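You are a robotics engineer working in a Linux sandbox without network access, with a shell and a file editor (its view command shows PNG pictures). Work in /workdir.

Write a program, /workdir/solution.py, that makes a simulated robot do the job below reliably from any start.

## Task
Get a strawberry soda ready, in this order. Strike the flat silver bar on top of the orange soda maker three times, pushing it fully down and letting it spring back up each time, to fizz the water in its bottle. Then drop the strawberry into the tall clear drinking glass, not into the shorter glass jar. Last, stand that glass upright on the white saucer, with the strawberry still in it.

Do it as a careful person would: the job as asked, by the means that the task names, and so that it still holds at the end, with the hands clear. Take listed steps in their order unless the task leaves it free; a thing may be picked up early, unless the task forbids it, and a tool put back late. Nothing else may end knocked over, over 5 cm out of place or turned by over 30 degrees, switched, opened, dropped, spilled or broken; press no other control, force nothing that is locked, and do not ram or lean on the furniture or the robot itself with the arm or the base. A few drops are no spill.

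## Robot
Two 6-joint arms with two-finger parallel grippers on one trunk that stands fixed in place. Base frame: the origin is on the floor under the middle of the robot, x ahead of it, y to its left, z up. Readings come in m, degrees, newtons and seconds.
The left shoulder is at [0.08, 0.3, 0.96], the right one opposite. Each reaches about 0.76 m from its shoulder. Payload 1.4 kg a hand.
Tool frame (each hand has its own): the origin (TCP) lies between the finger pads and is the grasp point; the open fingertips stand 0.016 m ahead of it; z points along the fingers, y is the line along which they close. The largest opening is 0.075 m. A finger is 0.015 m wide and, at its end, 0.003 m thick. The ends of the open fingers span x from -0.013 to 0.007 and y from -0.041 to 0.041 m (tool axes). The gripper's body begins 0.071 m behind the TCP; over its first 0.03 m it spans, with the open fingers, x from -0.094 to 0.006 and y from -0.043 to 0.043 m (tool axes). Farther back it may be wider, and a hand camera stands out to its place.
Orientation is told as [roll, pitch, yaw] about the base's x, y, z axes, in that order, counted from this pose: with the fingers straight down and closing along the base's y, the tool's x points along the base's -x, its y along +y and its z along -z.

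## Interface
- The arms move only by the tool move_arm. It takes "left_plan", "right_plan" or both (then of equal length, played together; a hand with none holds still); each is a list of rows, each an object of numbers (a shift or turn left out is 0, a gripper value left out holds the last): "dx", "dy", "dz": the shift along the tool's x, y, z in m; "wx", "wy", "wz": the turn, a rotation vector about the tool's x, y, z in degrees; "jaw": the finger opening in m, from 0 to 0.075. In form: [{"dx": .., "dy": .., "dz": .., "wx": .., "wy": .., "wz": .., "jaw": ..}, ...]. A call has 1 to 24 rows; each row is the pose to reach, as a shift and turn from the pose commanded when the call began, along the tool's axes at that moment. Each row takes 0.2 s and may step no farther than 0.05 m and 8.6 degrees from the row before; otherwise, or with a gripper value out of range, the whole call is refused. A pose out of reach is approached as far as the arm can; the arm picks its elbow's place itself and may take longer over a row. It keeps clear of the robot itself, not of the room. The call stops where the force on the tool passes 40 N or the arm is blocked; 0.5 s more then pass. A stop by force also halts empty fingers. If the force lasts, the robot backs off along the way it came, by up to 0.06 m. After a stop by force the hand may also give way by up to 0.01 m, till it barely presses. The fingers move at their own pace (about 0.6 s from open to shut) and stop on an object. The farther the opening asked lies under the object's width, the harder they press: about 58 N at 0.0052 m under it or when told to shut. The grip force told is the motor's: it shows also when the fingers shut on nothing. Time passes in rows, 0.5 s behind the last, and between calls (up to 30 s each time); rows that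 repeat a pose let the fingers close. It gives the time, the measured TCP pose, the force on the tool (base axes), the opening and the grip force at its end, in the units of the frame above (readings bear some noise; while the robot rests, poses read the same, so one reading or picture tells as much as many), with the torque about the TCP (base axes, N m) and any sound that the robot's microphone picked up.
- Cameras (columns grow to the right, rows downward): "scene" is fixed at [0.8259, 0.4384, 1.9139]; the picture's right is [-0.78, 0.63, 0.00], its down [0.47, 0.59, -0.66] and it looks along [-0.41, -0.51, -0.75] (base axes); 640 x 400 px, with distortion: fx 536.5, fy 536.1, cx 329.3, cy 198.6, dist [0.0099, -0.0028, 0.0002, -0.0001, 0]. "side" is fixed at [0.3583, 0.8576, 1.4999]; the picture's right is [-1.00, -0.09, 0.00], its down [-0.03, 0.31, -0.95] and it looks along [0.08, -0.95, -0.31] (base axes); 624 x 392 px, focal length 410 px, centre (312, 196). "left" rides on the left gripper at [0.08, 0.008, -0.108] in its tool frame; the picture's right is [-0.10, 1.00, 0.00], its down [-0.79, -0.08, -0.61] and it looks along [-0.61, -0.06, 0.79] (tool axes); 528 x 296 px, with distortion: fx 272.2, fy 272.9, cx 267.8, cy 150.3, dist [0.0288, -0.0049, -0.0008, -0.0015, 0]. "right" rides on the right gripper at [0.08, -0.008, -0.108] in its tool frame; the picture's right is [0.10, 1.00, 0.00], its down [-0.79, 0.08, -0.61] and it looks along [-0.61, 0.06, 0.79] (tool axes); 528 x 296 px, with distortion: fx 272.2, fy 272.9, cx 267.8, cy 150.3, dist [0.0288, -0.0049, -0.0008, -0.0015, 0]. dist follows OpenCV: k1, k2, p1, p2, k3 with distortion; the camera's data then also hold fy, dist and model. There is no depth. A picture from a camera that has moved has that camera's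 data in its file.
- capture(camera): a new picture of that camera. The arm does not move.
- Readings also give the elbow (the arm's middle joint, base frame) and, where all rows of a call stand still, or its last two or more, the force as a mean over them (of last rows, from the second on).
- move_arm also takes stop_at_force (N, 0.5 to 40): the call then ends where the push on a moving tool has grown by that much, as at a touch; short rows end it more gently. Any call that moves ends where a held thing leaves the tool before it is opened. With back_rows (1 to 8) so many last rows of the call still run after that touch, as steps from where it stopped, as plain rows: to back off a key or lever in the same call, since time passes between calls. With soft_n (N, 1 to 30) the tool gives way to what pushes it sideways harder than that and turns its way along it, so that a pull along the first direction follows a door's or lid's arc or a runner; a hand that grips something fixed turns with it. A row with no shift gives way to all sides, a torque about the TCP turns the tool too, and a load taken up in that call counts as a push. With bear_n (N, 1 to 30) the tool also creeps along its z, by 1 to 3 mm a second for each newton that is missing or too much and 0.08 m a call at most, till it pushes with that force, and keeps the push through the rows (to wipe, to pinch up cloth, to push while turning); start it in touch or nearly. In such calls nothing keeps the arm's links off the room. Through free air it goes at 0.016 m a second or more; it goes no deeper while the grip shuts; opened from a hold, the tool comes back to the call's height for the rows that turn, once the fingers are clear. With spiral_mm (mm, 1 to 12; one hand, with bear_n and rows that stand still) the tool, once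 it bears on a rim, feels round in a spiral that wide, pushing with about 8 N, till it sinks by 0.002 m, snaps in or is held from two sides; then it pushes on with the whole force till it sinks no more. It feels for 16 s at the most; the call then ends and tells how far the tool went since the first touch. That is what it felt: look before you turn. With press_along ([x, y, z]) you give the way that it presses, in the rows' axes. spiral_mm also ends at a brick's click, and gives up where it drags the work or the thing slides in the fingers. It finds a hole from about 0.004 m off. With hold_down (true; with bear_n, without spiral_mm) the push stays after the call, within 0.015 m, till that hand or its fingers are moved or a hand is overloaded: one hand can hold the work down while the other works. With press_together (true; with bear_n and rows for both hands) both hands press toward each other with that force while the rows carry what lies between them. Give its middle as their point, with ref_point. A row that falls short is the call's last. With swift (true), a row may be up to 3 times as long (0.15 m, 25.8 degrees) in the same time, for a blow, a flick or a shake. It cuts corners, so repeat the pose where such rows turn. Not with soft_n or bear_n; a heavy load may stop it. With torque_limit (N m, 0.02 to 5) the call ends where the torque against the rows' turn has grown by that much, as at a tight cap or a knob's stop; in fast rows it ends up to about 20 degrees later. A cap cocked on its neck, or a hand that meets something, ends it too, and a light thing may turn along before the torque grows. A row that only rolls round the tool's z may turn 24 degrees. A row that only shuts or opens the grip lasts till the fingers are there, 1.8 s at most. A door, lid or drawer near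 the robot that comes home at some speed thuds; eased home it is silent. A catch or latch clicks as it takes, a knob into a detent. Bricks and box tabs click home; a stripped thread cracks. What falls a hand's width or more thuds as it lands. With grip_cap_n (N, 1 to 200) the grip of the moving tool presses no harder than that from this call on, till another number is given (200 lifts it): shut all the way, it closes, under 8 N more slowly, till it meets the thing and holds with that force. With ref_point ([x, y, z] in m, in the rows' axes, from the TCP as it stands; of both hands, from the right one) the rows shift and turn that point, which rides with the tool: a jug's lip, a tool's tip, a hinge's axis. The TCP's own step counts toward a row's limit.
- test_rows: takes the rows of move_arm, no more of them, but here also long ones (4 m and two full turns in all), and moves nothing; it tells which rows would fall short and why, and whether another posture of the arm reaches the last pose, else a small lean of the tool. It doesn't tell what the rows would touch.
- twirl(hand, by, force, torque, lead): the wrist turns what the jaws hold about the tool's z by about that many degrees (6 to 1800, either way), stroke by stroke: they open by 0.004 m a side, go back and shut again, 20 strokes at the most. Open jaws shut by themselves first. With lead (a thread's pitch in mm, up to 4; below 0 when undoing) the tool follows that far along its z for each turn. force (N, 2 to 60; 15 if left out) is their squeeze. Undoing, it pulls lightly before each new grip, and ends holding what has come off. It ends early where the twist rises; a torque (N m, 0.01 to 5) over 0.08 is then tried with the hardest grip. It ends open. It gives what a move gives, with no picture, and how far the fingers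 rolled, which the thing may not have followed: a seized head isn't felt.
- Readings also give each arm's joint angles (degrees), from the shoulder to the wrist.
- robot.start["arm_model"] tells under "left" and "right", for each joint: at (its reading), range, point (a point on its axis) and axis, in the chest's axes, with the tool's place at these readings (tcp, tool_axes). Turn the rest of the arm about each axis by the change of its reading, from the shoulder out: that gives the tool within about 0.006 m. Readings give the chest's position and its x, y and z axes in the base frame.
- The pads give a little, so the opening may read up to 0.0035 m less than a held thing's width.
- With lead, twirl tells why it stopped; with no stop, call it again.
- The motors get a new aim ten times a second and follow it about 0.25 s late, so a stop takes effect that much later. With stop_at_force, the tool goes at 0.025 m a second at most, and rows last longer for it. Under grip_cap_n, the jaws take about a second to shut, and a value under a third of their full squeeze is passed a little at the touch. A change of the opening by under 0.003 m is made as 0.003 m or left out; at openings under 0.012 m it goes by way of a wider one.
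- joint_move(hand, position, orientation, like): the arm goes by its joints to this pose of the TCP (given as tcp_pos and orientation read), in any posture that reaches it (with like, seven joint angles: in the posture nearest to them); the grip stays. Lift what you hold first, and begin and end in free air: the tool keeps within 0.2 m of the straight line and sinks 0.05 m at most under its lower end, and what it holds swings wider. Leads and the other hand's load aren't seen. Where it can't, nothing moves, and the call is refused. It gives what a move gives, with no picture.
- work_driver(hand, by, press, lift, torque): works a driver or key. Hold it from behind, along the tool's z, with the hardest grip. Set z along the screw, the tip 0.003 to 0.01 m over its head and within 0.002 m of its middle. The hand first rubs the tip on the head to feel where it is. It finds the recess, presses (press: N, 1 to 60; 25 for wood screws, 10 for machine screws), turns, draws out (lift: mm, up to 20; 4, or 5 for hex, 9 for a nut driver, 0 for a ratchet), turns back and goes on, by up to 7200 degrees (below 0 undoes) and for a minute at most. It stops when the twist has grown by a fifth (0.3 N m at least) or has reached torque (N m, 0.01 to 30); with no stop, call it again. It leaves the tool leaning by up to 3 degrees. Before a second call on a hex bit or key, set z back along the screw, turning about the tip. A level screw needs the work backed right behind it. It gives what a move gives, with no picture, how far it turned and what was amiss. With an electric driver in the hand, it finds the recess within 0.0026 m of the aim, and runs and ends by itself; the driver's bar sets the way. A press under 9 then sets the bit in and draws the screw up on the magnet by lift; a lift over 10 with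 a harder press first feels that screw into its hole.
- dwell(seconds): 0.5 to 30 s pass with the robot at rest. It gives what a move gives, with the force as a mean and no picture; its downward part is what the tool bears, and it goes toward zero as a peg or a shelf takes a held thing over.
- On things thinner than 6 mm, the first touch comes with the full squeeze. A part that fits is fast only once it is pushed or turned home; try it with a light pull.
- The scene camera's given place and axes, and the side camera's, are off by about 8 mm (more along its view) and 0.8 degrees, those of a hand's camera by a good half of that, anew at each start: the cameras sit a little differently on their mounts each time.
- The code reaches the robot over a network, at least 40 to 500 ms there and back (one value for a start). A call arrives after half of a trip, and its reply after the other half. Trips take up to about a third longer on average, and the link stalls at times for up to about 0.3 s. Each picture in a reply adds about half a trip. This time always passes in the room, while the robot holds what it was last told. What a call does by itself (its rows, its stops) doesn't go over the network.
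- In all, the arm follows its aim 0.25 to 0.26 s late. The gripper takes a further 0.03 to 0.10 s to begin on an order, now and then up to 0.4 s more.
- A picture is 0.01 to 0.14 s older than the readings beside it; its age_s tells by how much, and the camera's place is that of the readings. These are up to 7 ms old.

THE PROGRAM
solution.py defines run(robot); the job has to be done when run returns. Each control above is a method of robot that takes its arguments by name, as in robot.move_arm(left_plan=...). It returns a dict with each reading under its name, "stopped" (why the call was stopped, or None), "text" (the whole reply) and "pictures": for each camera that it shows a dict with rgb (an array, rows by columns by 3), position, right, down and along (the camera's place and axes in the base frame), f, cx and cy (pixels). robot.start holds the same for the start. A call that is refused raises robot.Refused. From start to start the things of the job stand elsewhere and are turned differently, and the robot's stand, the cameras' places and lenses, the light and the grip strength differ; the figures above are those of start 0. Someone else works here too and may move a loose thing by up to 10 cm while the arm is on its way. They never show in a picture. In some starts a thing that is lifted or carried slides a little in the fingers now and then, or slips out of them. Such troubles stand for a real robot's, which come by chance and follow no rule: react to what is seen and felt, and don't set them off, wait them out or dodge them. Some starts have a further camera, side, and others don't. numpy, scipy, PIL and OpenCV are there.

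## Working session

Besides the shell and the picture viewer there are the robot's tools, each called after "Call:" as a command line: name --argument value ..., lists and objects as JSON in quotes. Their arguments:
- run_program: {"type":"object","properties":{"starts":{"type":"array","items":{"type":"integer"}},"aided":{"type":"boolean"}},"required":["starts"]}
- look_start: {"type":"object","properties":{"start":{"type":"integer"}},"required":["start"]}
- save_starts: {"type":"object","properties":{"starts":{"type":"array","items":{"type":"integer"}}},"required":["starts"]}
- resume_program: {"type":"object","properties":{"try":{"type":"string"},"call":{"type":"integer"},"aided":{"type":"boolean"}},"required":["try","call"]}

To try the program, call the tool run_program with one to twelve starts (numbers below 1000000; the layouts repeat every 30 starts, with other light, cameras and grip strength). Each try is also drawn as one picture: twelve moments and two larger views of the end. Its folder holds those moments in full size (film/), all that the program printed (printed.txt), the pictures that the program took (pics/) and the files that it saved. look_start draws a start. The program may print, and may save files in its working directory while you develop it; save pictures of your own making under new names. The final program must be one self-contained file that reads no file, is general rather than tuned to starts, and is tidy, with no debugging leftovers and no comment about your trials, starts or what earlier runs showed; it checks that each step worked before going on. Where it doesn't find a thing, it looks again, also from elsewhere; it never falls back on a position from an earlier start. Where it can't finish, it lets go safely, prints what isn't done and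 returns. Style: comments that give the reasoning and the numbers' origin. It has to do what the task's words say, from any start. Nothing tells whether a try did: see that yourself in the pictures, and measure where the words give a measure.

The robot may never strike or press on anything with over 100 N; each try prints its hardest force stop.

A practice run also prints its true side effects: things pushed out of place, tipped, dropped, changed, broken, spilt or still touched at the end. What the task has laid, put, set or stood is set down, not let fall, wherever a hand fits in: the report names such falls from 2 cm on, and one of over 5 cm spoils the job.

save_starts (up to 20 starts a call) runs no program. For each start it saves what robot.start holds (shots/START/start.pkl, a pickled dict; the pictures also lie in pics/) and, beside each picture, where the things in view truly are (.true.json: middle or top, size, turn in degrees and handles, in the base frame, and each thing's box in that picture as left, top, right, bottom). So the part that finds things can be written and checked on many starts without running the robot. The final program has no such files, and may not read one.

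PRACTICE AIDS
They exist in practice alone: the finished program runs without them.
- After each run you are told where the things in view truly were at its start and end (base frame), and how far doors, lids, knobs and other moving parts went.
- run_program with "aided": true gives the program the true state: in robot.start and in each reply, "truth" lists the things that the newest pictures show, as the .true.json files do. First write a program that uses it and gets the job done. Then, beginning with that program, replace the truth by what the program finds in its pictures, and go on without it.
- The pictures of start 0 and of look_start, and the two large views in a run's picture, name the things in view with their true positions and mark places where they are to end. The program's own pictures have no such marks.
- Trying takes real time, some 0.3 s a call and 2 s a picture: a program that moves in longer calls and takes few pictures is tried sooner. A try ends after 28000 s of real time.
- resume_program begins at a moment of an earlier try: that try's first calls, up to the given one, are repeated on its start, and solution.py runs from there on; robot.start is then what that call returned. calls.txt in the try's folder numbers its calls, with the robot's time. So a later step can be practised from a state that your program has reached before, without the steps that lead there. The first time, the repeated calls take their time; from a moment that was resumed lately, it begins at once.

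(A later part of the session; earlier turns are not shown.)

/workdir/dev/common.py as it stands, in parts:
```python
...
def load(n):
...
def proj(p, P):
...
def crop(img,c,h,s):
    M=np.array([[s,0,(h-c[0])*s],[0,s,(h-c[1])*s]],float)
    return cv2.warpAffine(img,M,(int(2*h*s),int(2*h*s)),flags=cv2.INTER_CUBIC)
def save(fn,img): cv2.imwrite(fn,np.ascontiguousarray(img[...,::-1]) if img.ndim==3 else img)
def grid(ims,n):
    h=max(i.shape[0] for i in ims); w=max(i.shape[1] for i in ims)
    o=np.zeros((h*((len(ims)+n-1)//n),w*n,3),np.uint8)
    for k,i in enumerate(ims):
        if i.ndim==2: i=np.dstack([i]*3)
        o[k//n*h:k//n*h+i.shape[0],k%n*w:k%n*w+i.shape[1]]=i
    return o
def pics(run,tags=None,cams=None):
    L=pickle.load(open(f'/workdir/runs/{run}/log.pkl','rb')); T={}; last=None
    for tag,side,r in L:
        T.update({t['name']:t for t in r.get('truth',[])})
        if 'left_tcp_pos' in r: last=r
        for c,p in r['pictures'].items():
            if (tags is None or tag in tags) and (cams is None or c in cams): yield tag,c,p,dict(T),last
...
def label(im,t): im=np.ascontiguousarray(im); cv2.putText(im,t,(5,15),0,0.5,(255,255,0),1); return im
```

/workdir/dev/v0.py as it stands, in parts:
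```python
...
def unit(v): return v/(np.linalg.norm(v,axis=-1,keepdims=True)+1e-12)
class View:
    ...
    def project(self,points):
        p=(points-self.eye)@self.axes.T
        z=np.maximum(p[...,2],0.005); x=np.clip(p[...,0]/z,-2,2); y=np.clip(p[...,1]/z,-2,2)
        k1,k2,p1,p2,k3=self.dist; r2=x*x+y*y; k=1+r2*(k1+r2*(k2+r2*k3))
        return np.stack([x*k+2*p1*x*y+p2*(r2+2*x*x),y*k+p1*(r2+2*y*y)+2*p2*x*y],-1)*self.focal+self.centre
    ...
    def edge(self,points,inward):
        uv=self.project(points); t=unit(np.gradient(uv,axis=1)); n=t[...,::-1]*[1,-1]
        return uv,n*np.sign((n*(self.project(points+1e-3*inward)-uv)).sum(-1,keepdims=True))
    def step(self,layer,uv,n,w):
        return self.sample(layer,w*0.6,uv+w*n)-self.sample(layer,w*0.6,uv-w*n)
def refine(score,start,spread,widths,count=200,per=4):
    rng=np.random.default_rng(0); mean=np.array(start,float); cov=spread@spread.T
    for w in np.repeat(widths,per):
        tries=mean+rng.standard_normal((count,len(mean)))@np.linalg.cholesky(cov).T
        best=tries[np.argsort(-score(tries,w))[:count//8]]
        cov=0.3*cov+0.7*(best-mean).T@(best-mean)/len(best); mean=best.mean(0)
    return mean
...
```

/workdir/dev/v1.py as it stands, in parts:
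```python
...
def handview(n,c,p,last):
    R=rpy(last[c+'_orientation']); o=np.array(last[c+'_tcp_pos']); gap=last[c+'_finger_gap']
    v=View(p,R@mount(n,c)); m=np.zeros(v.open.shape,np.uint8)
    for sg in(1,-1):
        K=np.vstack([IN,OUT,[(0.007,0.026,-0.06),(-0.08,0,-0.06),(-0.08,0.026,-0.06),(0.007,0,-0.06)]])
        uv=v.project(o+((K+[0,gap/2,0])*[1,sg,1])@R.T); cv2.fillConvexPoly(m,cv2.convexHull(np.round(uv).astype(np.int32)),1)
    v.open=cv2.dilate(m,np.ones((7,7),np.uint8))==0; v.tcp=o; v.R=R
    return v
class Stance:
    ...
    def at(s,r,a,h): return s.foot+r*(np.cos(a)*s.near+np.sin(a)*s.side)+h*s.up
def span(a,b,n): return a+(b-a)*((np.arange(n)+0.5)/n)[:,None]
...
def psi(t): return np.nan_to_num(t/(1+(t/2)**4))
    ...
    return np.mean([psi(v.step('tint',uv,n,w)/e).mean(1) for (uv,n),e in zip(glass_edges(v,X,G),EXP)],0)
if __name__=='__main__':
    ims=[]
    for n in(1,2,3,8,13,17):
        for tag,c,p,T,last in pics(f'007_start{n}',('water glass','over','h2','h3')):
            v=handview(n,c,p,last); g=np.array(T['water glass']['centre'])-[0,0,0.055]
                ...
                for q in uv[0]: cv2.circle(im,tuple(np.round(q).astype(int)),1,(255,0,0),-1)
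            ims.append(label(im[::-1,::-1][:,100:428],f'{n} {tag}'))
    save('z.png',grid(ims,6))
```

View /workdir/dev/z.png

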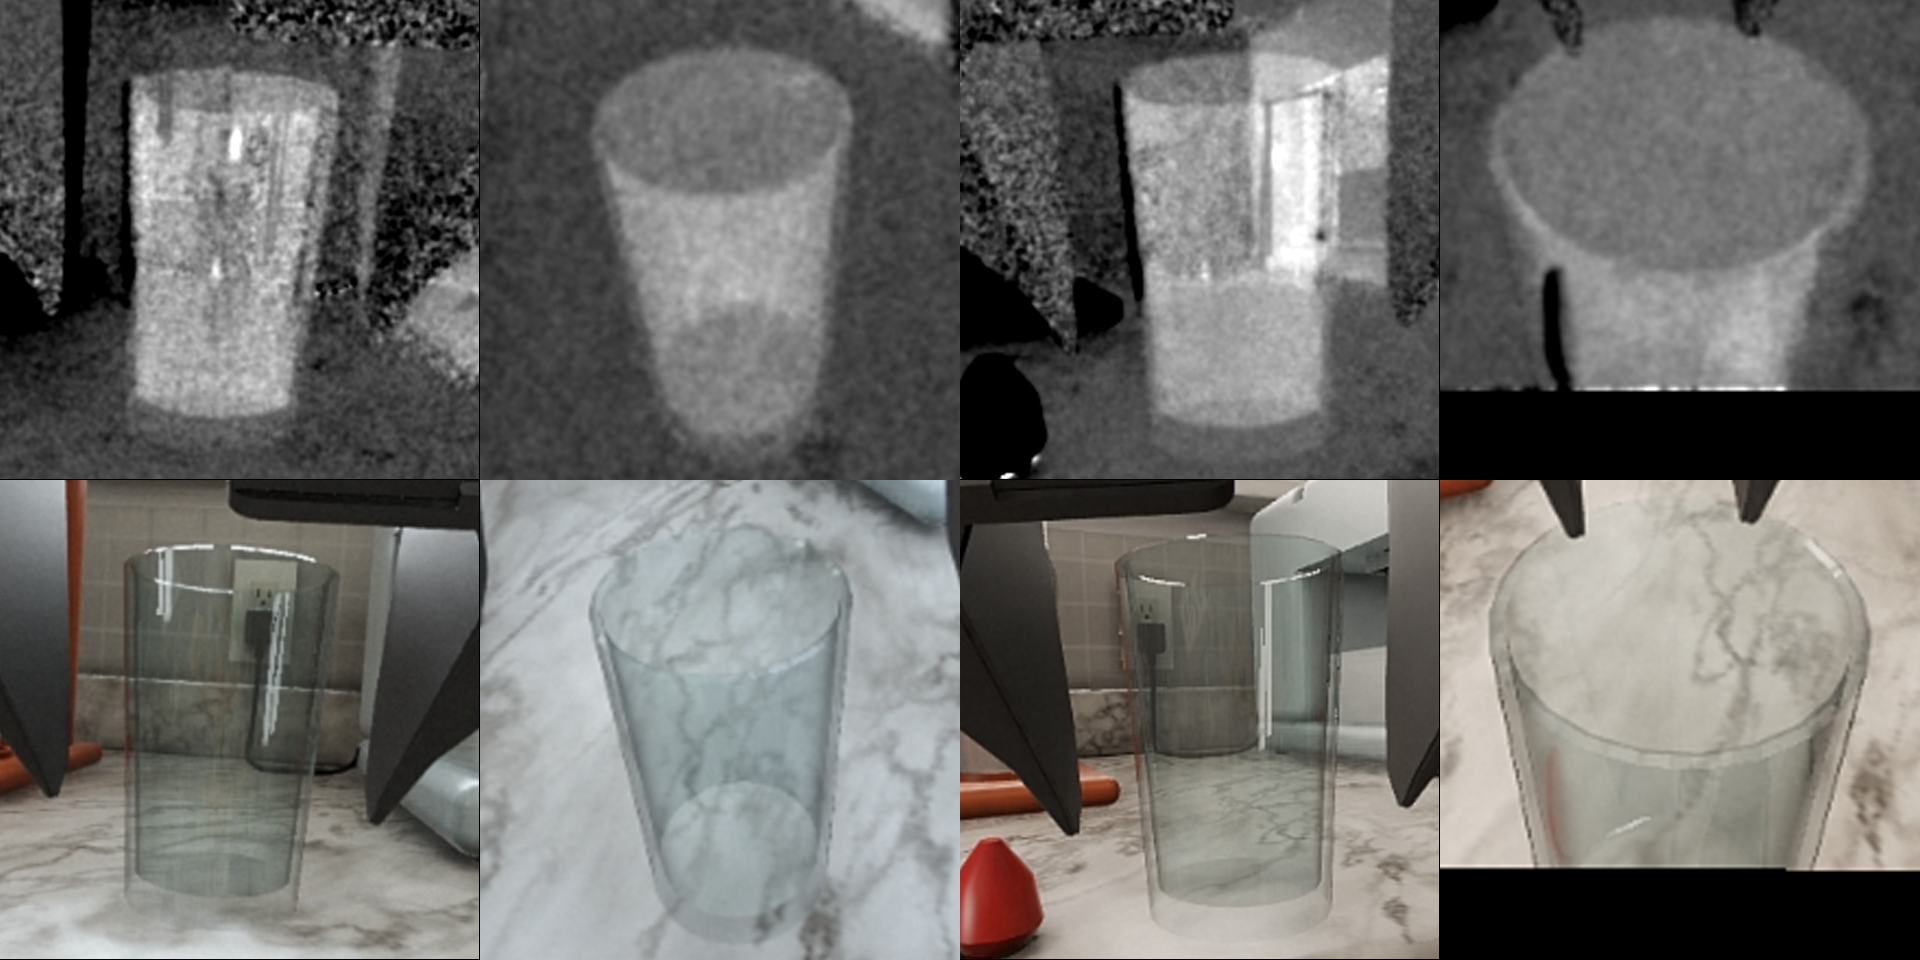

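```bash
cd /workdir/dev; cat > v2.py <<'E'
import warnings; warnings.simplefilter('ignore')
from v1 import *
G=dict(top=0.0335,bot=0.028,h=0.11,floor=0.009,far=0.035,near=0.034)
def glass_edges(v,X,G=G,n=12):
    s=Stance(v,X); out=[]; low=G['floor']; H=G['h']
    rad=lambda h:G['bot']+(G['top']-G['bot'])*(h-low)/(H-low)
    t=np.arccos(np.clip(rad(s.height)/s.dist,-0.99,0.99)); h=span(low,H,n)
    for sg in(1,-1): out.append(v.edge(s.at(rad(h),sg*t,h),-sg*s.side))
    near=span(-t*0.85,t*0.85,n); far=np.pi+span(-(np.pi-t)*0.85,(np.pi-t)*0.85,n)
    for r,a,h,h2 in((G['bot'],near,low,H),(G['far'],far,H,0),(G['near'],near,H,0)):
        P=s.at(r,a,h); out.append(v.edge(P,s.at(rad(h2),a,h2)-P))
    return out
EXP=np.array([0.03,0.03,0.02,0.02,0.02])
def prior(v,X):
    s=Stance(v,X); return ((s.height[:,0,0]-(v.eye[2]-COUNTER))/0.012)**2+(X[:,3:5]**2).sum(1)/0.06**2
def glass_score(v,X,w,G=G):
    return np.mean([psi(v.step('tint',uv,n,w)/e).mean(1) for (uv,n),e in zip(glass_edges(v,X,G),EXP)],0)-0.01*prior(v,X)
if __name__=='__main__':
    D=[]
    for n in(1,2,3,8,13,17):
        for tag,c,p,T,last in pics(f'007_start{n}',('water glass','h1','h2','h3')):
            v=handview(n,c,p,last); g=np.array(T['water glass']['centre'])-[0,0,0.055]
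            D.append((n,tag,v,g,272/np.linalg.norm(g+[0,0,0.055]-v.eye)))
    def fit(v,g,k,G): return refine(lambda X,w:glass_score(v,X,w,G),np.r_[g,0,0],np.diag([.01,.01,.01,.04,.04]),[0.008*k,0.005*k,0.003*k,0.002*k],per=4)
    X=[fit(*d[2:],G) for d in D]
    def tot(G):
        X2=[refine(lambda Y,w:glass_score(d[2],Y,w,G),x,np.diag([.002,.002,.002,.015,.015]),[0.002*d[4]],per=6,count=120) for d,x in zip(D,X)]
        return np.mean([glass_score(d[2],x[None],0.002*d[4],G)[0] for d,x in zip(D,X2)]),X2
    for it in range(2):
        for key,st in(('bot',0.0005),('floor',0.001),('far',0.0007),('near',0.0007)):
            R=[(tot({**G,key:G[key]+st*k}),G[key]+st*k) for k in(-2,-1,0,1,2)]
            print(key,[(round(r[1],4),round(float(r[0][0]),3)) for r in R]); b=max(R,key=lambda r:r[0][0]); G[key]=b[1]; X=b[0][1]
    ims=[]
    for (n,tag,v,g,k),x in zip(D,X):
        m=np.array([0,0,0.055]); up=unit(np.r_[x[3:],1])
        print(n,tag,((x[:3]+0.055*up-g-m)*1000).round(1),'dd',round(1000*(np.linalg.norm(x[:3]+0.055*up-v.eye)-np.linalg.norm(g+m-v.eye)),1),np.degrees(x[3:]).round(1),glass_score(v,x[None],0.002*k,G).round(2),[int(np.nan_to_num(np.nanmedian(v.step('tint',uv,m,0.002*k)))*1000) for uv,m in glass_edges(v,x[None],G)],[int(np.nan_to_num(np.nanmedian(v.step('light',uv,m,0.0015*k)))*100) for uv,m in glass_edges(v,x[None],G)])
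        im=v.rgb.copy()
        for uv,m in glass_edges(v,x[None],G):
            for q in uv[0]: cv2.circle(im,tuple(np.round(q).astype(int)),1,(255,0,0),-1)
        ims.append(label(im[::-1,::-1][:,100:428],f'{n} {tag}'))
    save('z.png',grid(ims,6))
E
time python3 v2.py 2>&1
```

```text
bot [(0.027, 0.583), (0.0275, 0.583), (0.028, 0.58), (0.0285, 0.577), (0.029, 0.574)]
floor [(0.007, 0.589), (0.008, 0.588), (0.009, 0.585), (0.01, 0.582), (0.011, 0.577)]
far [(0.0336, 0.591), (0.0343, 0.589), (0.035, 0.59), (0.0357, 0.59), (0.0364, 0.589)]
near [(0.0326, 0.594), (0.0333, 0.593), (0.034, 0.592), (0.0347, 0.589), (0.0354, 0.583)]
bot [(0.0265, 0.595), (0.027, 0.596), (0.0275, 0.594), (0.028, 0.592), (0.0285, 0.588)]
floor [(0.005, 0.593), (0.006, 0.594), (0.007, 0.596), (0.008, 0.594), (0.009, 0.592)]
far [(0.0322, 0.596), (0.0329, 0.596), (0.0336, 0.596), (0.0343, 0.595), (0.035, 0.594)]
near [(0.0312, 0.594), (0.0319, 0.596), (0.0326, 0.596), (0.0333, 0.594), (0.034, 0.592)]
1 water glass [ 4.8 -4.5 12.6] dd -4.1 [-4.1  2. ] [0.58] [15, 17, 12, 16, 12] [-15, -13, 5, -4, -7]
1 h1 [-4.9 -0.2 31.5] dd -18.1 [-0.7  0.5] [0.34] [18, 21, 7, 4, 6] [-12, -8, 1, -11, 3]
1 h2 [ 2.7 -5.2 15.3] dd 2.6 [-1.3  0.1] [0.68] [16, 36, 20, 8, 17] [-16, 4, -8, -4, -3]
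1 h3 [ 0.1 -4.8 14.6] dd 2.0 [-0.2  0.1] [0.71] [11, 48, 25, 21, 19] [-11, 0, -6, -15, -6]
2 water glass [-0.7 -1.4  0.9] dd -1.2 [-1.3  0.3] [0.66] [15, 18, 13, 20, 13] [-16, -18, 0, 0, -11]
2 h1 [-0.8 -1.3 -0.8] dd -0.4 [-0.6 -0.5] [0.55] [19, 23, 0, 17, 18] [-10, -10, 0, 13, 0]
2 h2 [ 2.  -0.8  0.2] dd 1.8 [-1.6  0.3] [0.82] [23, 40, 18, 20, 19] [-10, 7, -11, -2, 5]
2 h3 [ 2.8 -1.7 -0.1] dd 2.7 [0.7 0.9] [0.81] [18, 37, 20, 13, 19] [-12, 7, -10, -3, -11]
3 water glass [ 4.5 -5.9  7.8] dd -0.1 [-2.4  0.8] [0.56] [13, 19, 13, 18, 12] [-16, -10, 4, 1, -1]
3 h1 [ 32.5 -13.6   5.9] dd 29.3 [-1.4  1.1] [0.53] [18, 38, 2, 23, 2] [2, 6, -1, 8, 3]
3 h2 [-1.  -3.6 11.7] dd -0.9 [-5.1  3.5] [0.72] [21, 39, 14, 15, 18] [6, 12, -6, -3, -8]
3 h3 [-0.  -3.3  9.3] dd 1.0 [0.  1.7] [0.73] [11, 37, 16, 15, 19] [-7, 14, -8, -12, -1]
8 water glass [ 12.9 -10.8   4. ] dd 12.0 [-4.5 -1.1] [0.38] [18, 19, 0, 14, 7] [1, 3, 0, -6, 0]
8 h1 [ 10.1 -10.8   4.7] dd 11.0 [-3.5  0.4] [0.55] [20, 19, 9, 17, 14] [-1, -3, 5, -2, -7]
8 h2 [  3.7 -10.5   8. ] dd 8.6 [-1.  -0.9] [0.61] [18, 16, 25, 4, 12] [-8, -6, -3, -1, -7]
8 h3 [  4.9 -10.2   7.5] dd 10.1 [-3.1 -3.5] [0.59] [18, 23, 22, 4, 10] [-9, 10, -5, 5, -3]
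13 water glass [  5.3 -18.9  -2.6] dd 15.7 [1.1 2.4] [0.35] [17, 18, 8, 2, 9] [-3, 7, 13, 7, 1]
13 h1 [ 21.9 -32.6   1.6] dd 34.3 [-3.3 -3.1] [0.44] [8, 20, 1, 18, 7] [0, 4, -1, -10, -11]
13 h2 [ 4.2 -8.3  8.4] dd 8.0 [1.4 2.9] [0.69] [21, 28, 19, 7, 17] [-11, 11, -5, 0, 0]
13 h3 [ 1.1 -5.4  8.8] dd 4.6 [1.7 2.4] [0.63] [18, 27, 21, 2, 16] [-11, 10, -5, 18, -43]
17 water glass [ 6.1 -2.1  8.4] dd -1.1 [-3.8 -0.5] [0.51] [17, 11, 13, 12, 9] [-15, -11, -1, -2, -4]
17 h1 [ 2.7  1.1 11.5] dd -3.8 [-3.1 -1.5] [0.46] [16, 18, 0, 16, 13] [-10, -9, 0, 7, -1]
17 h2 [ 4.8 -2.8 12.4] dd 3.5 [-2.1 -0.9] [0.71] [16, 36, 14, 12, 16] [2, -6, -9, 2, -6]
17 h3 [ 2.7 -2.5 11.8] dd 2.8 [-0.6 -2. ] [0.7] [15, 42, 16, 12, 16] [9, 0, -11, 0, -5]
real	0m19.420s
user	0m19.393s
sys	0m0.121s
```

View /workdir/dev/z.png

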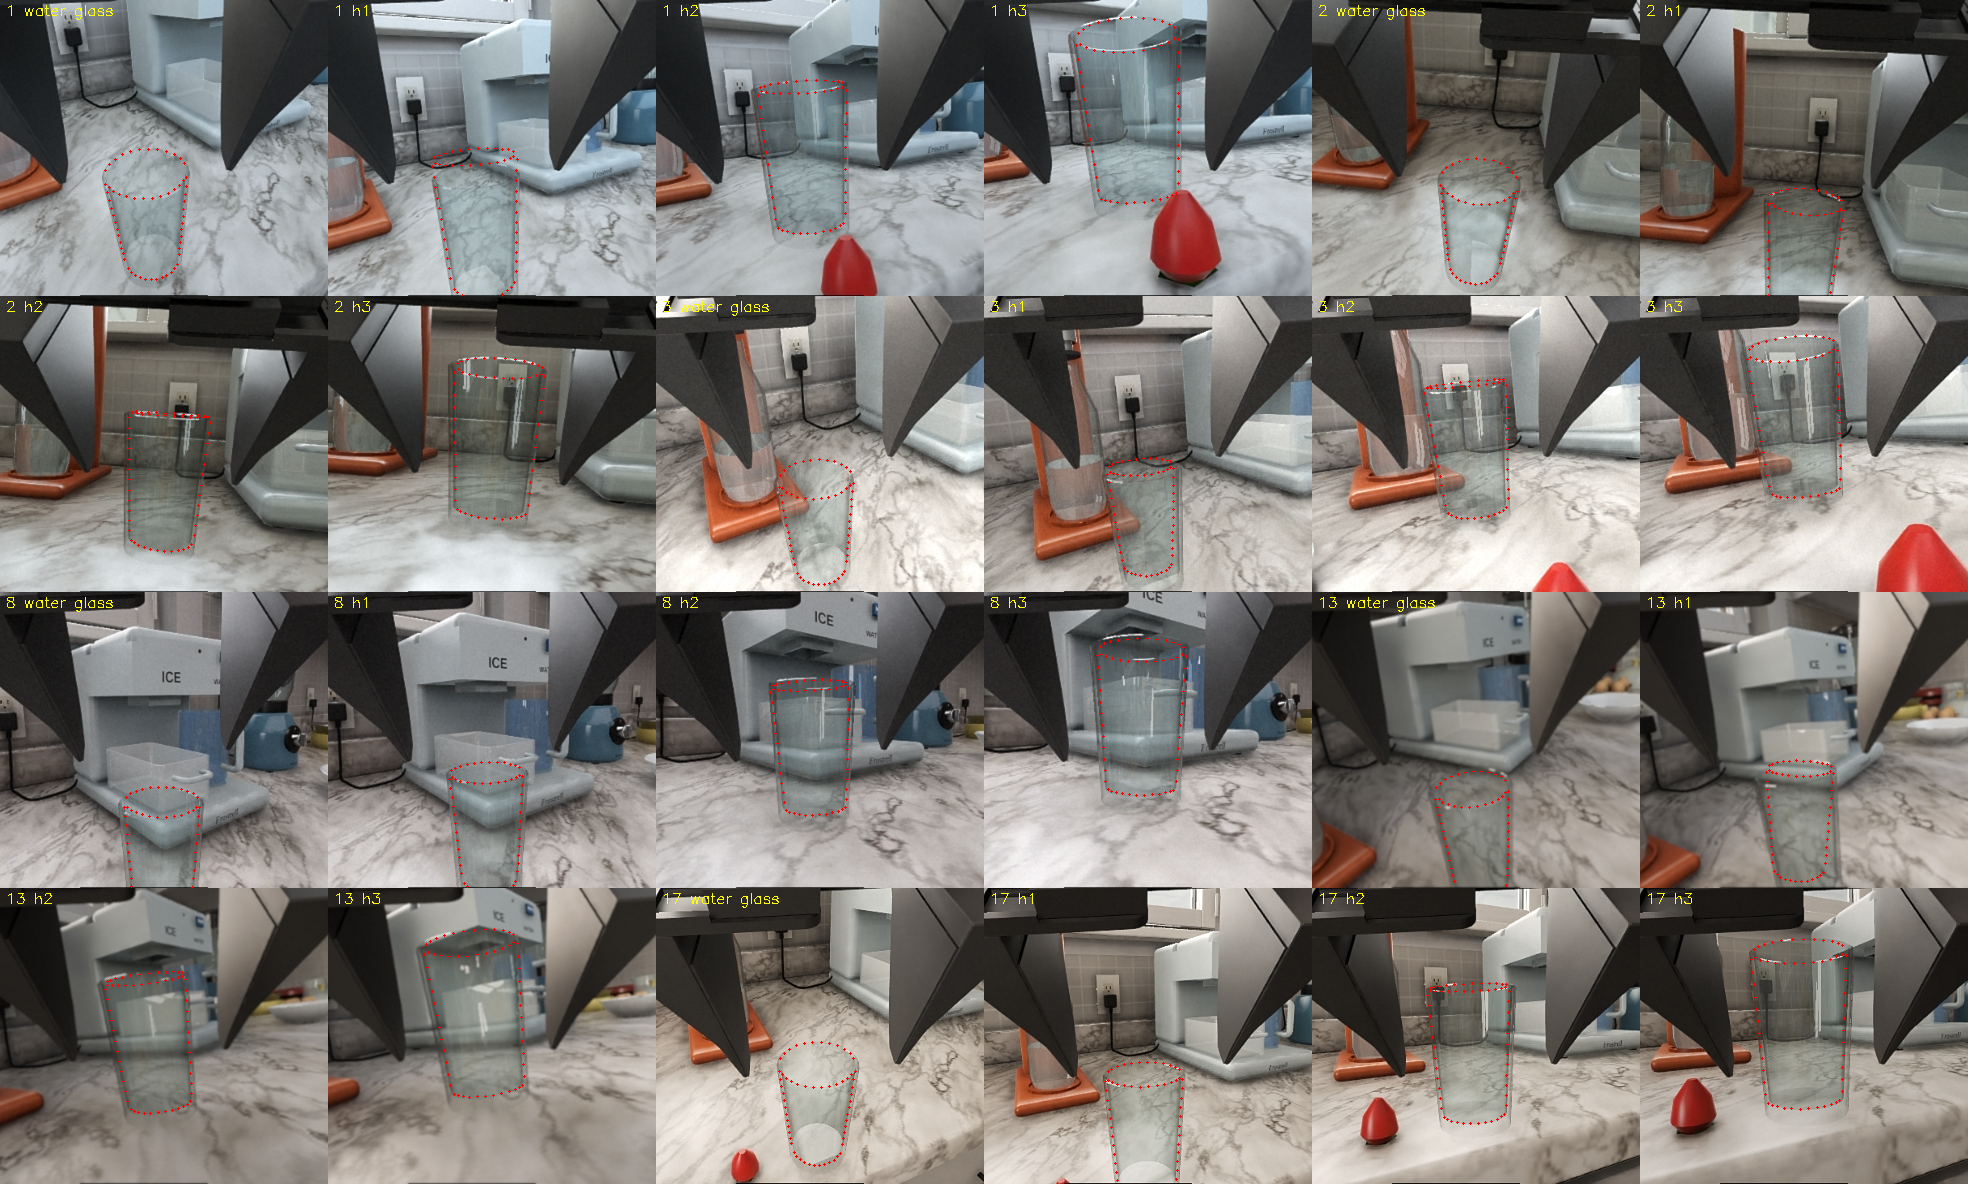

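```bash
cd /workdir/dev; cat > t1.py <<'E'
from v1 import *
from common import proj
import json
s,t=load(0)
print(json.dumps(s['arm_model']['left'])[:1500] if not isinstance(s['arm_model']['left'],np.ndarray) else '')
print(t['soda maker'],t['soda maker lever'],t['soda maker bottle'],t['strawberry'],t['saucer'],sep='\n')
print([ (load(n)[1]['soda maker'].get('turn'), load(n)[1]['strawberry'].get('turn'))for n in range(30)])
ims=[]
for n in range(40):
    s,t=load(n); c=np.array(t['soda maker lever']['handles'][0])+[0.09,0,-0.18]
    for cam in('side','scene'):
        if cam in s['pictures'] and len(ims)<18 and (cam=='side' or n%3==0):
            p=s['pictures'][cam]; h=0.24*p['f']/np.linalg.norm(c-p['position'])
            ims.append(label(crop(p['rgb'],proj(p,c)[0],h,160/h),f'{n} {cam}'))
save('z.png',grid(ims,6))
E
python3 t1.py
```

```text
{"at": [0.34, 7.89, 0.0, 118.29, 53.75, 89.67, -0.2], "range": [[-148.0, 173.0], [-88.0, 118.0], [0.0, 0.0], [2.0, 175.0], [-88.0, 88.0], [2.0, 178.0], [-118.0, 118.0]], "point": [[0.06, 0.3, -0.0409], [0.08, 0.2999, 0.0], [0.08, 0.2999, 0.0], [0.1163, 0.2996, 0.2615], [0.3494, 0.2983, 0.1653], [0.389, 0.2981, 0.0913], [0.3495, 0.2981, 0.056]], "axis": [[0.0, 0.0, -1.0], [0.0059, 1.0, 0.0], [0.0, 0.0, 0.0], [0.0059, 1.0, 0.0], [0.0059, 1.0, 0.0], [1.0, -0.0059, 0.0012], [-0.0011, 0.0058, 1.0]], "slides": [false, false, false, false, false, false, false], "tcp": [0.3057, 0.2978, -0.0751], "tool_axes": [[-1.0, 0.0094, -0.0012], [0.0094, 0.9999, -0.0057], [0.0011, -0.0058, -1.0]]}Traceback (most recent call last):
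  File "/workdir/dev/t1.py", line 6, in <module>
    print(t['soda maker'],t['soda maker lever'],t['soda maker bottle'],t['strawberry'],t['saucer'],sep='\n')
          ~^^^^^^^^^^^^^^
KeyError: 'soda maker'
```

View /workdir/dev/z.png

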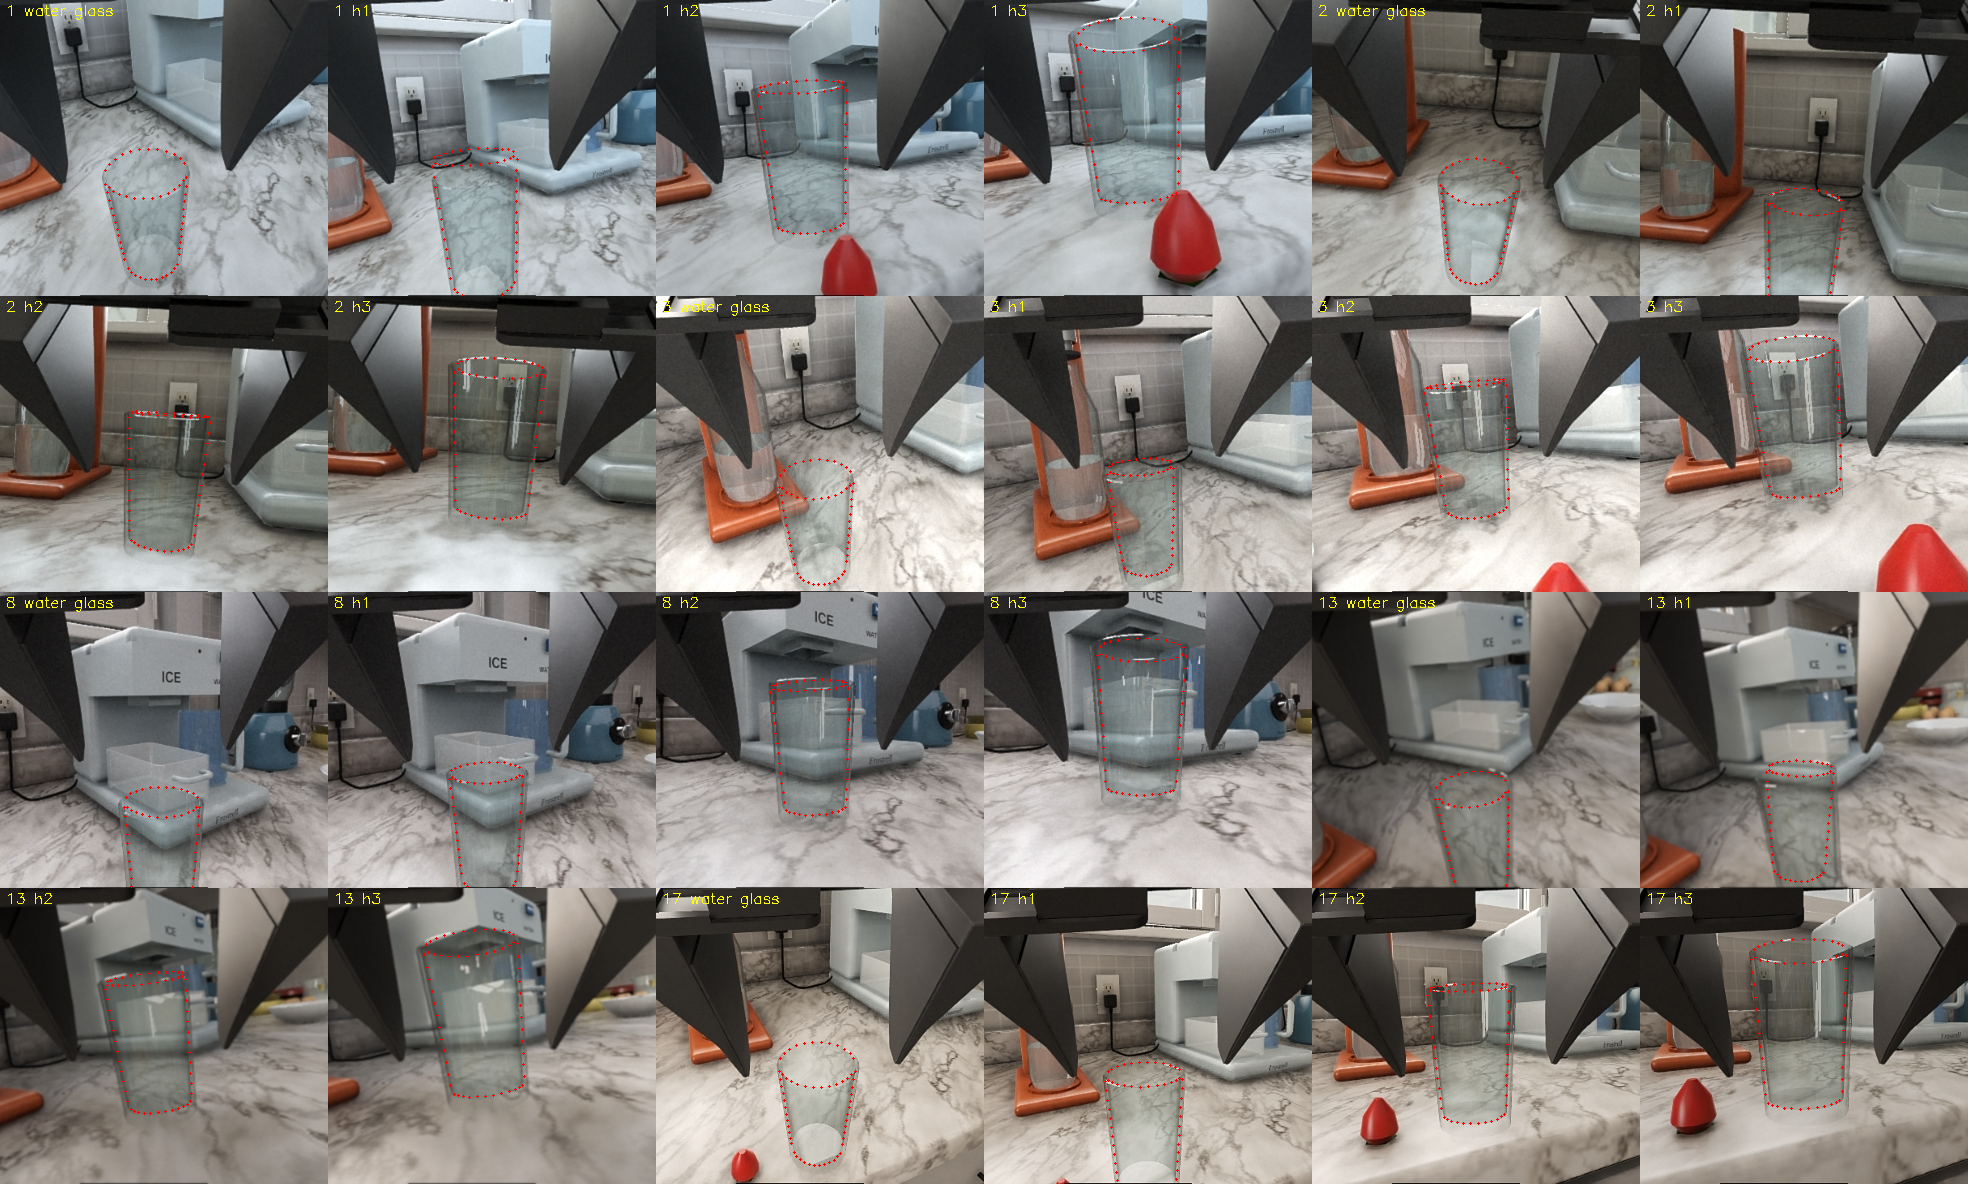

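```bash
cd /workdir/dev; cat > t1.py <<'E'
from v1 import *
from common import proj
s,t=load(1)
for k in t:
    if 'soda' in k or 'strawb' in k: print(t[k])
print([ (load(n)[1].get('soda maker',{}).get('turn'), load(n)[1].get('strawberry',{}).get('turn'))for n in range(30)])
ims=[]
for n in range(40):
    s,t=load(n)
    if 'soda maker lever' not in t: continue
    c=np.array(t['soda maker lever']['handles'][0])+[0.09,0,-0.18]
    for cam in('side','scene'):
        if cam in s['pictures'] and len(ims)<15 and (cam=='side' or n%3==0):
            p=s['pictures'][cam]; h=0.24*p['f']/np.linalg.norm(c-p['position'])
            ims.append(label(crop(p['rgb'],proj(p,c)[0],h,150/h),f'{n} {cam}'))
save('z.png',grid(ims,5))
E
python3 t1.py && echo ok
```

```text
{'name': 'soda maker lever', 'centre': [0.766, 0.22, 1.245], 'handles': [[0.69, 0.22, 1.252]], 'moves': 'turns', 'axis': [0.0, -1.0, 0.0], 'pivot': [0.83, 0.22, 1.235], 'now': -0.0, 'shut_open': [0.0, 8.0], 'box': [181, 118, 238, 158]}
{'name': 'strawberry', 'centre': [0.416, 0.127, 0.905], 'size': [0.027, 0.027, 0.031], 'yaw': -113.0, 'tilt': 0, 'foot_top_z': [0.89, 0.921], 'box': [333, 250, 342, 259]}
{'name': 'soda maker bottle', 'centre': [0.73, 0.22, 1.012], 'size': [0.08, 0.08, 0.205], 'yaw': -90.0, 'tilt': 0, 'foot_top_z': [0.91, 1.115], 'box': [217, 176, 251, 227]}
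[(None, None), (None, None), (None, None), (None, None), (None, None), (None, None), (None, None), (None, None), (None, None), (None, None), (None, None), (None, None), (None, None), (None, None), (None, None), (None, None), (None, None), (None, None), (None, None), (None, None), (None, None), (None, None), (None, None), (None, None), (None, None), (None, None), (None, None), (None, None), (None, None), (None, None)]
ok
```

View /workdir/dev/z.png

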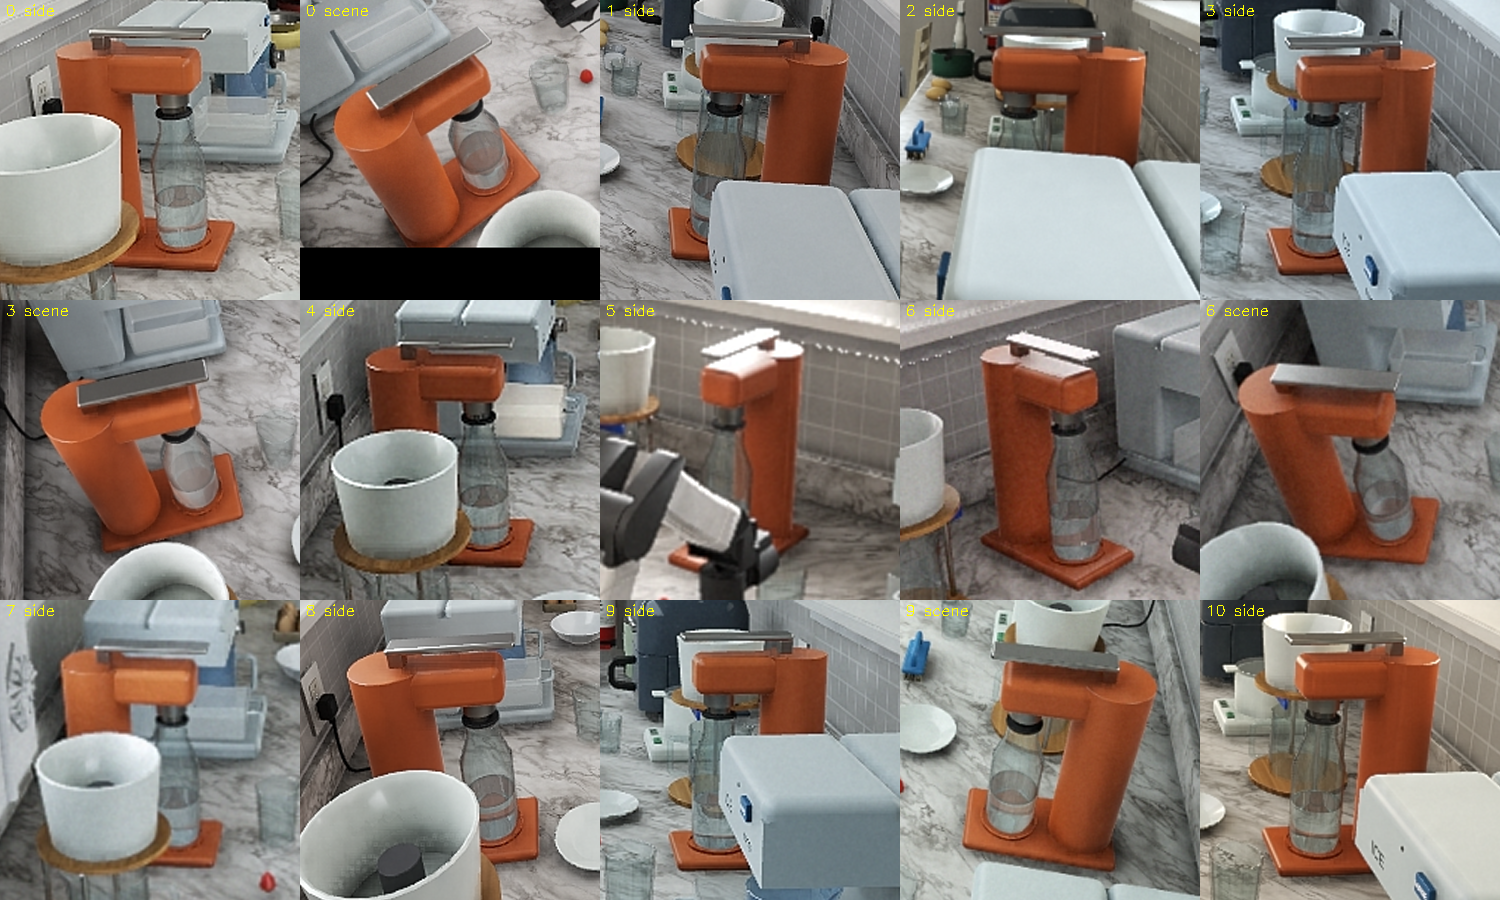

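```bash
cd /workdir/dev; python3 -c "
from common import *
print({tuple(load(n)[1]['soda maker lever']['axis']) for n in range(40) if 'soda maker lever' in load(n)[1]})
print([n for n in range(40) if 'soda maker lever' not in load(n)[1]], [n for n in range(40) if 'side' not in load(n)[0]['pictures']])
for n in range(30):
    s,t=load(n); print(n,[t[k]['centre'][:2] if k in t else None for k in('soda maker bottle','strawberry','water glass','saucer')], np.round(s['pictures']['scene']['position'],2))
"
```

```text
{(0.0, -1.0, 0.0)}
[] []
0 [[0.68, -0.08], [0.419, -0.131], [0.503, -0.128], [0.481, 0.111]] [0.83 0.44 1.91]
1 [[0.73, 0.22], [0.416, 0.127], [0.499, 0.105], [0.506, 0.436]] [0.09 0.6  1.99]
2 [[0.68, -0.08], [0.431, -0.032], [0.508, -0.28], [0.493, 0.149]] [0.25 0.76 1.66]
3 [None, [0.434, 0.155], [0.574, 0.131], [0.525, 0.315]] [0.67 0.69 1.9 ]
4 [None, [0.456, 0.109], [0.45, -0.013], [0.576, 0.384]] [ 0.5  -0.71  1.78]
5 [[0.68, -0.08], [0.474, -0.112], [0.518, -0.277], [0.462, 0.141]] [0.58 0.57 1.93]
6 [[0.73, 0.22], [0.459, 0.263], [0.55, 0.098], [0.492, 0.396]] [0.44 0.85 1.86]
7 [None, [0.572, 0.279], [0.566, 0.147], [0.476, 0.397]] [0.41 0.82 1.87]
8 [None, [0.449, 0.058], [0.548, -0.074], [0.564, 0.209]] [ 0.53 -0.69  1.83]
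9 [[0.68, 0.12], [0.484, 0.164], [0.524, -0.109], [0.502, 0.32]] [ 0.61 -0.69  1.8 ]
10 [[0.68, 0.22], [0.371, 0.15], [0.522, 0.05], [0.491, 0.352]] [0.66 0.71 1.88]
11 [None, [0.471, 0.039], [0.495, -0.141], [0.424, 0.22]] [ 0.53 -0.57  1.92]
12 [None, [0.568, 0.193], [0.502, 0.014], [0.479, 0.376]] [0.18 0.89 1.69]
13 [None, [0.322, 0.092], [0.441, -0.123], [0.398, 0.234]] [-0.18 -0.83  2.11]
14 [None, [0.466, -0.025], [0.379, -0.165], [0.374, 0.179]] [ 0.43 -0.8   1.82]
15 [None, [0.367, 0.075], [0.509, -0.048], [0.431, 0.209]] [ 0.9  -0.32  1.91]
16 [[0.68, -0.08], [0.506, -0.059], [0.44, -0.204], [0.434, 0.082]] [0.18 0.65 1.79]
17 [[0.68, 0.22], [0.405, 0.244], [0.402, 0.169], [0.508, 0.431]] [ 0.79 -0.4   1.99]
18 [[0.73, 0.22], [0.542, 0.177], [0.5, 0.055], [0.521, 0.391]] [0.05 1.42 2.25]
19 [None, [0.451, -0.078], [0.393, -0.178], [0.434, 0.175]] [ 0.23 -0.48  1.96]
20 [None, [0.437, -0.009], [0.431, -0.117], [0.397, 0.204]] [ 0.62 -0.67  1.91]
21 [None, [0.499, 0.22], [0.545, 0.001], [0.508, 0.378]] [0.25 1.24 1.85]
22 [None, [0.5, -0.026], [0.388, -0.132], [0.518, 0.106]] [ 0.88 -0.25  1.95]
23 [None, [0.433, -0.004], [0.419, -0.114], [0.486, 0.28]] [0.95 0.44 1.87]
24 [[0.68, 0.22], [0.467, 0.26], [0.409, 0.087], [0.516, 0.443]] [ 0.38 -0.55  1.95]
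25 [None, [0.552, 0.246], [0.469, 0.112], [0.583, 0.383]] [-0.02  0.66  1.81]
26 [None, [0.441, 0.008], [0.436, -0.24], [0.498, 0.148]] [ 0.63 -0.65  1.83]
27 [[0.68, -0.08], [0.435, -0.03], [0.537, -0.28], [0.521, 0.153]] [ 0.2  -0.53  1.93]
28 [None, [0.541, -0.027], [0.388, -0.206], [0.522, 0.126]] [0.18 0.61 1.84]
29 [[0.73, 0.22], [0.544, 0.153], [0.539, -0.035], [0.482, 0.391]] [0.17 0.64 1.97]
```

```bash
cd /workdir/dev; cat > v3.py <<'E'
import warnings; warnings.simplefilter('ignore')
from v1 import *
import itertools
def colours(v):
    r,g,b=np.moveaxis(cv2.GaussianBlur(np.log(v.rgb.astype(np.float32)+8),(0,0),0.5),2,0)
    rg=r-g; gb=g-b; rg=rg-np.median(rg[v.open]); gb=gb-np.median(gb[v.open])
    return rg,gb
if __name__=='__main__':
    import matplotlib
E
cat > t1.py <<'E'
from v3 import *
from common import proj
# colour statistics
for n in list(range(0,40,3)):
    s,t=load(n); v=View(s['pictures']['scene']); rg,gb=colours(v); h=np.array(t['soda maker lever']['handles'][0])
    o=[]
    for P in (h+[0.15,0,-0.15],h+[0.04,0,-0.065],t.get('strawberry',{}).get('centre',h),h+[0.09,0.28,-0.14]):
        u=np.clip(np.round(v.project(np.array(P))).astype(int),0,[rg.shape[1]-1,rg.shape[0]-1]); o.append((round(float(rg[u[1],u[0]]),2),round(float(gb[u[1],u[0]]),2)))
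    print(n,o)
ims=[]
for n in (1,2,3,13):
    for tag,c,p,T,last in pics(f'007_start{n}',('l1','saucer','strawberry','c1')):
        v=handview(n,c,p,last); rg,gb=colours(v)
        ims.append(np.hstack([v.rgb[::-1,::-1][::2,::2],np.dstack([np.clip(rg*160,0,255),np.clip(gb*250,0,255),np.clip((v.layers['tint']-np.median(v.layers['tint']))*4000,0,255)]).astype(np.uint8)[::-1,::-1][::2,::2]]))
save('z.png',grid(ims,3))
E
python3 t1.py
```

```text
0 [(0.7, 0.47), (0.62, 0.49), (0.0, -0.01), (-0.06, 0.05)]
3 [(0.75, 0.51), (0.77, 0.52), (1.04, 0.11), (-0.01, -0.03)]
6 [(0.77, 0.46), (0.65, 0.33), (0.03, 0.01), (-0.02, -0.07)]
9 [(0.68, 0.52), (0.66, 0.53), (1.27, 0.08), (-0.01, 0.01)]
12 [(0.74, 0.47), (0.61, 0.44), (0.69, 0.03), (-0.03, 0.02)]
15 [(0.66, 0.55), (0.61, 0.52), (0.43, 0.07), (-0.02, -0.03)]
18 [(0.76, 0.6), (0.59, 0.42), (0.02, 0.03), (-0.05, 0.0)]
21 [(0.71, 0.46), (0.52, 0.47), (0.02, 0.01), (-0.01, 0.01)]
24 [(0.74, 0.46), (0.78, 0.54), (1.32, 0.14), (-0.01, 0.03)]
27 [(0.67, 0.37), (0.59, 0.38), (0.97, 0.19), (-0.01, -0.01)]
30 [(0.7, 0.49), (0.59, 0.39), (0.07, 0.02), (-0.1, 0.02)]
33 [(0.67, 0.43), (0.6, 0.38), (0.1, 0.02), (-0.03, -0.0)]
36 [(0.74, 0.52), (0.61, 0.59), (0.37, 0.04), (-0.01, 0.04)]
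39 [(0.77, 0.56), (0.68, 0.46), (0.63, 0.09), (-0.04, -0.0)]
```

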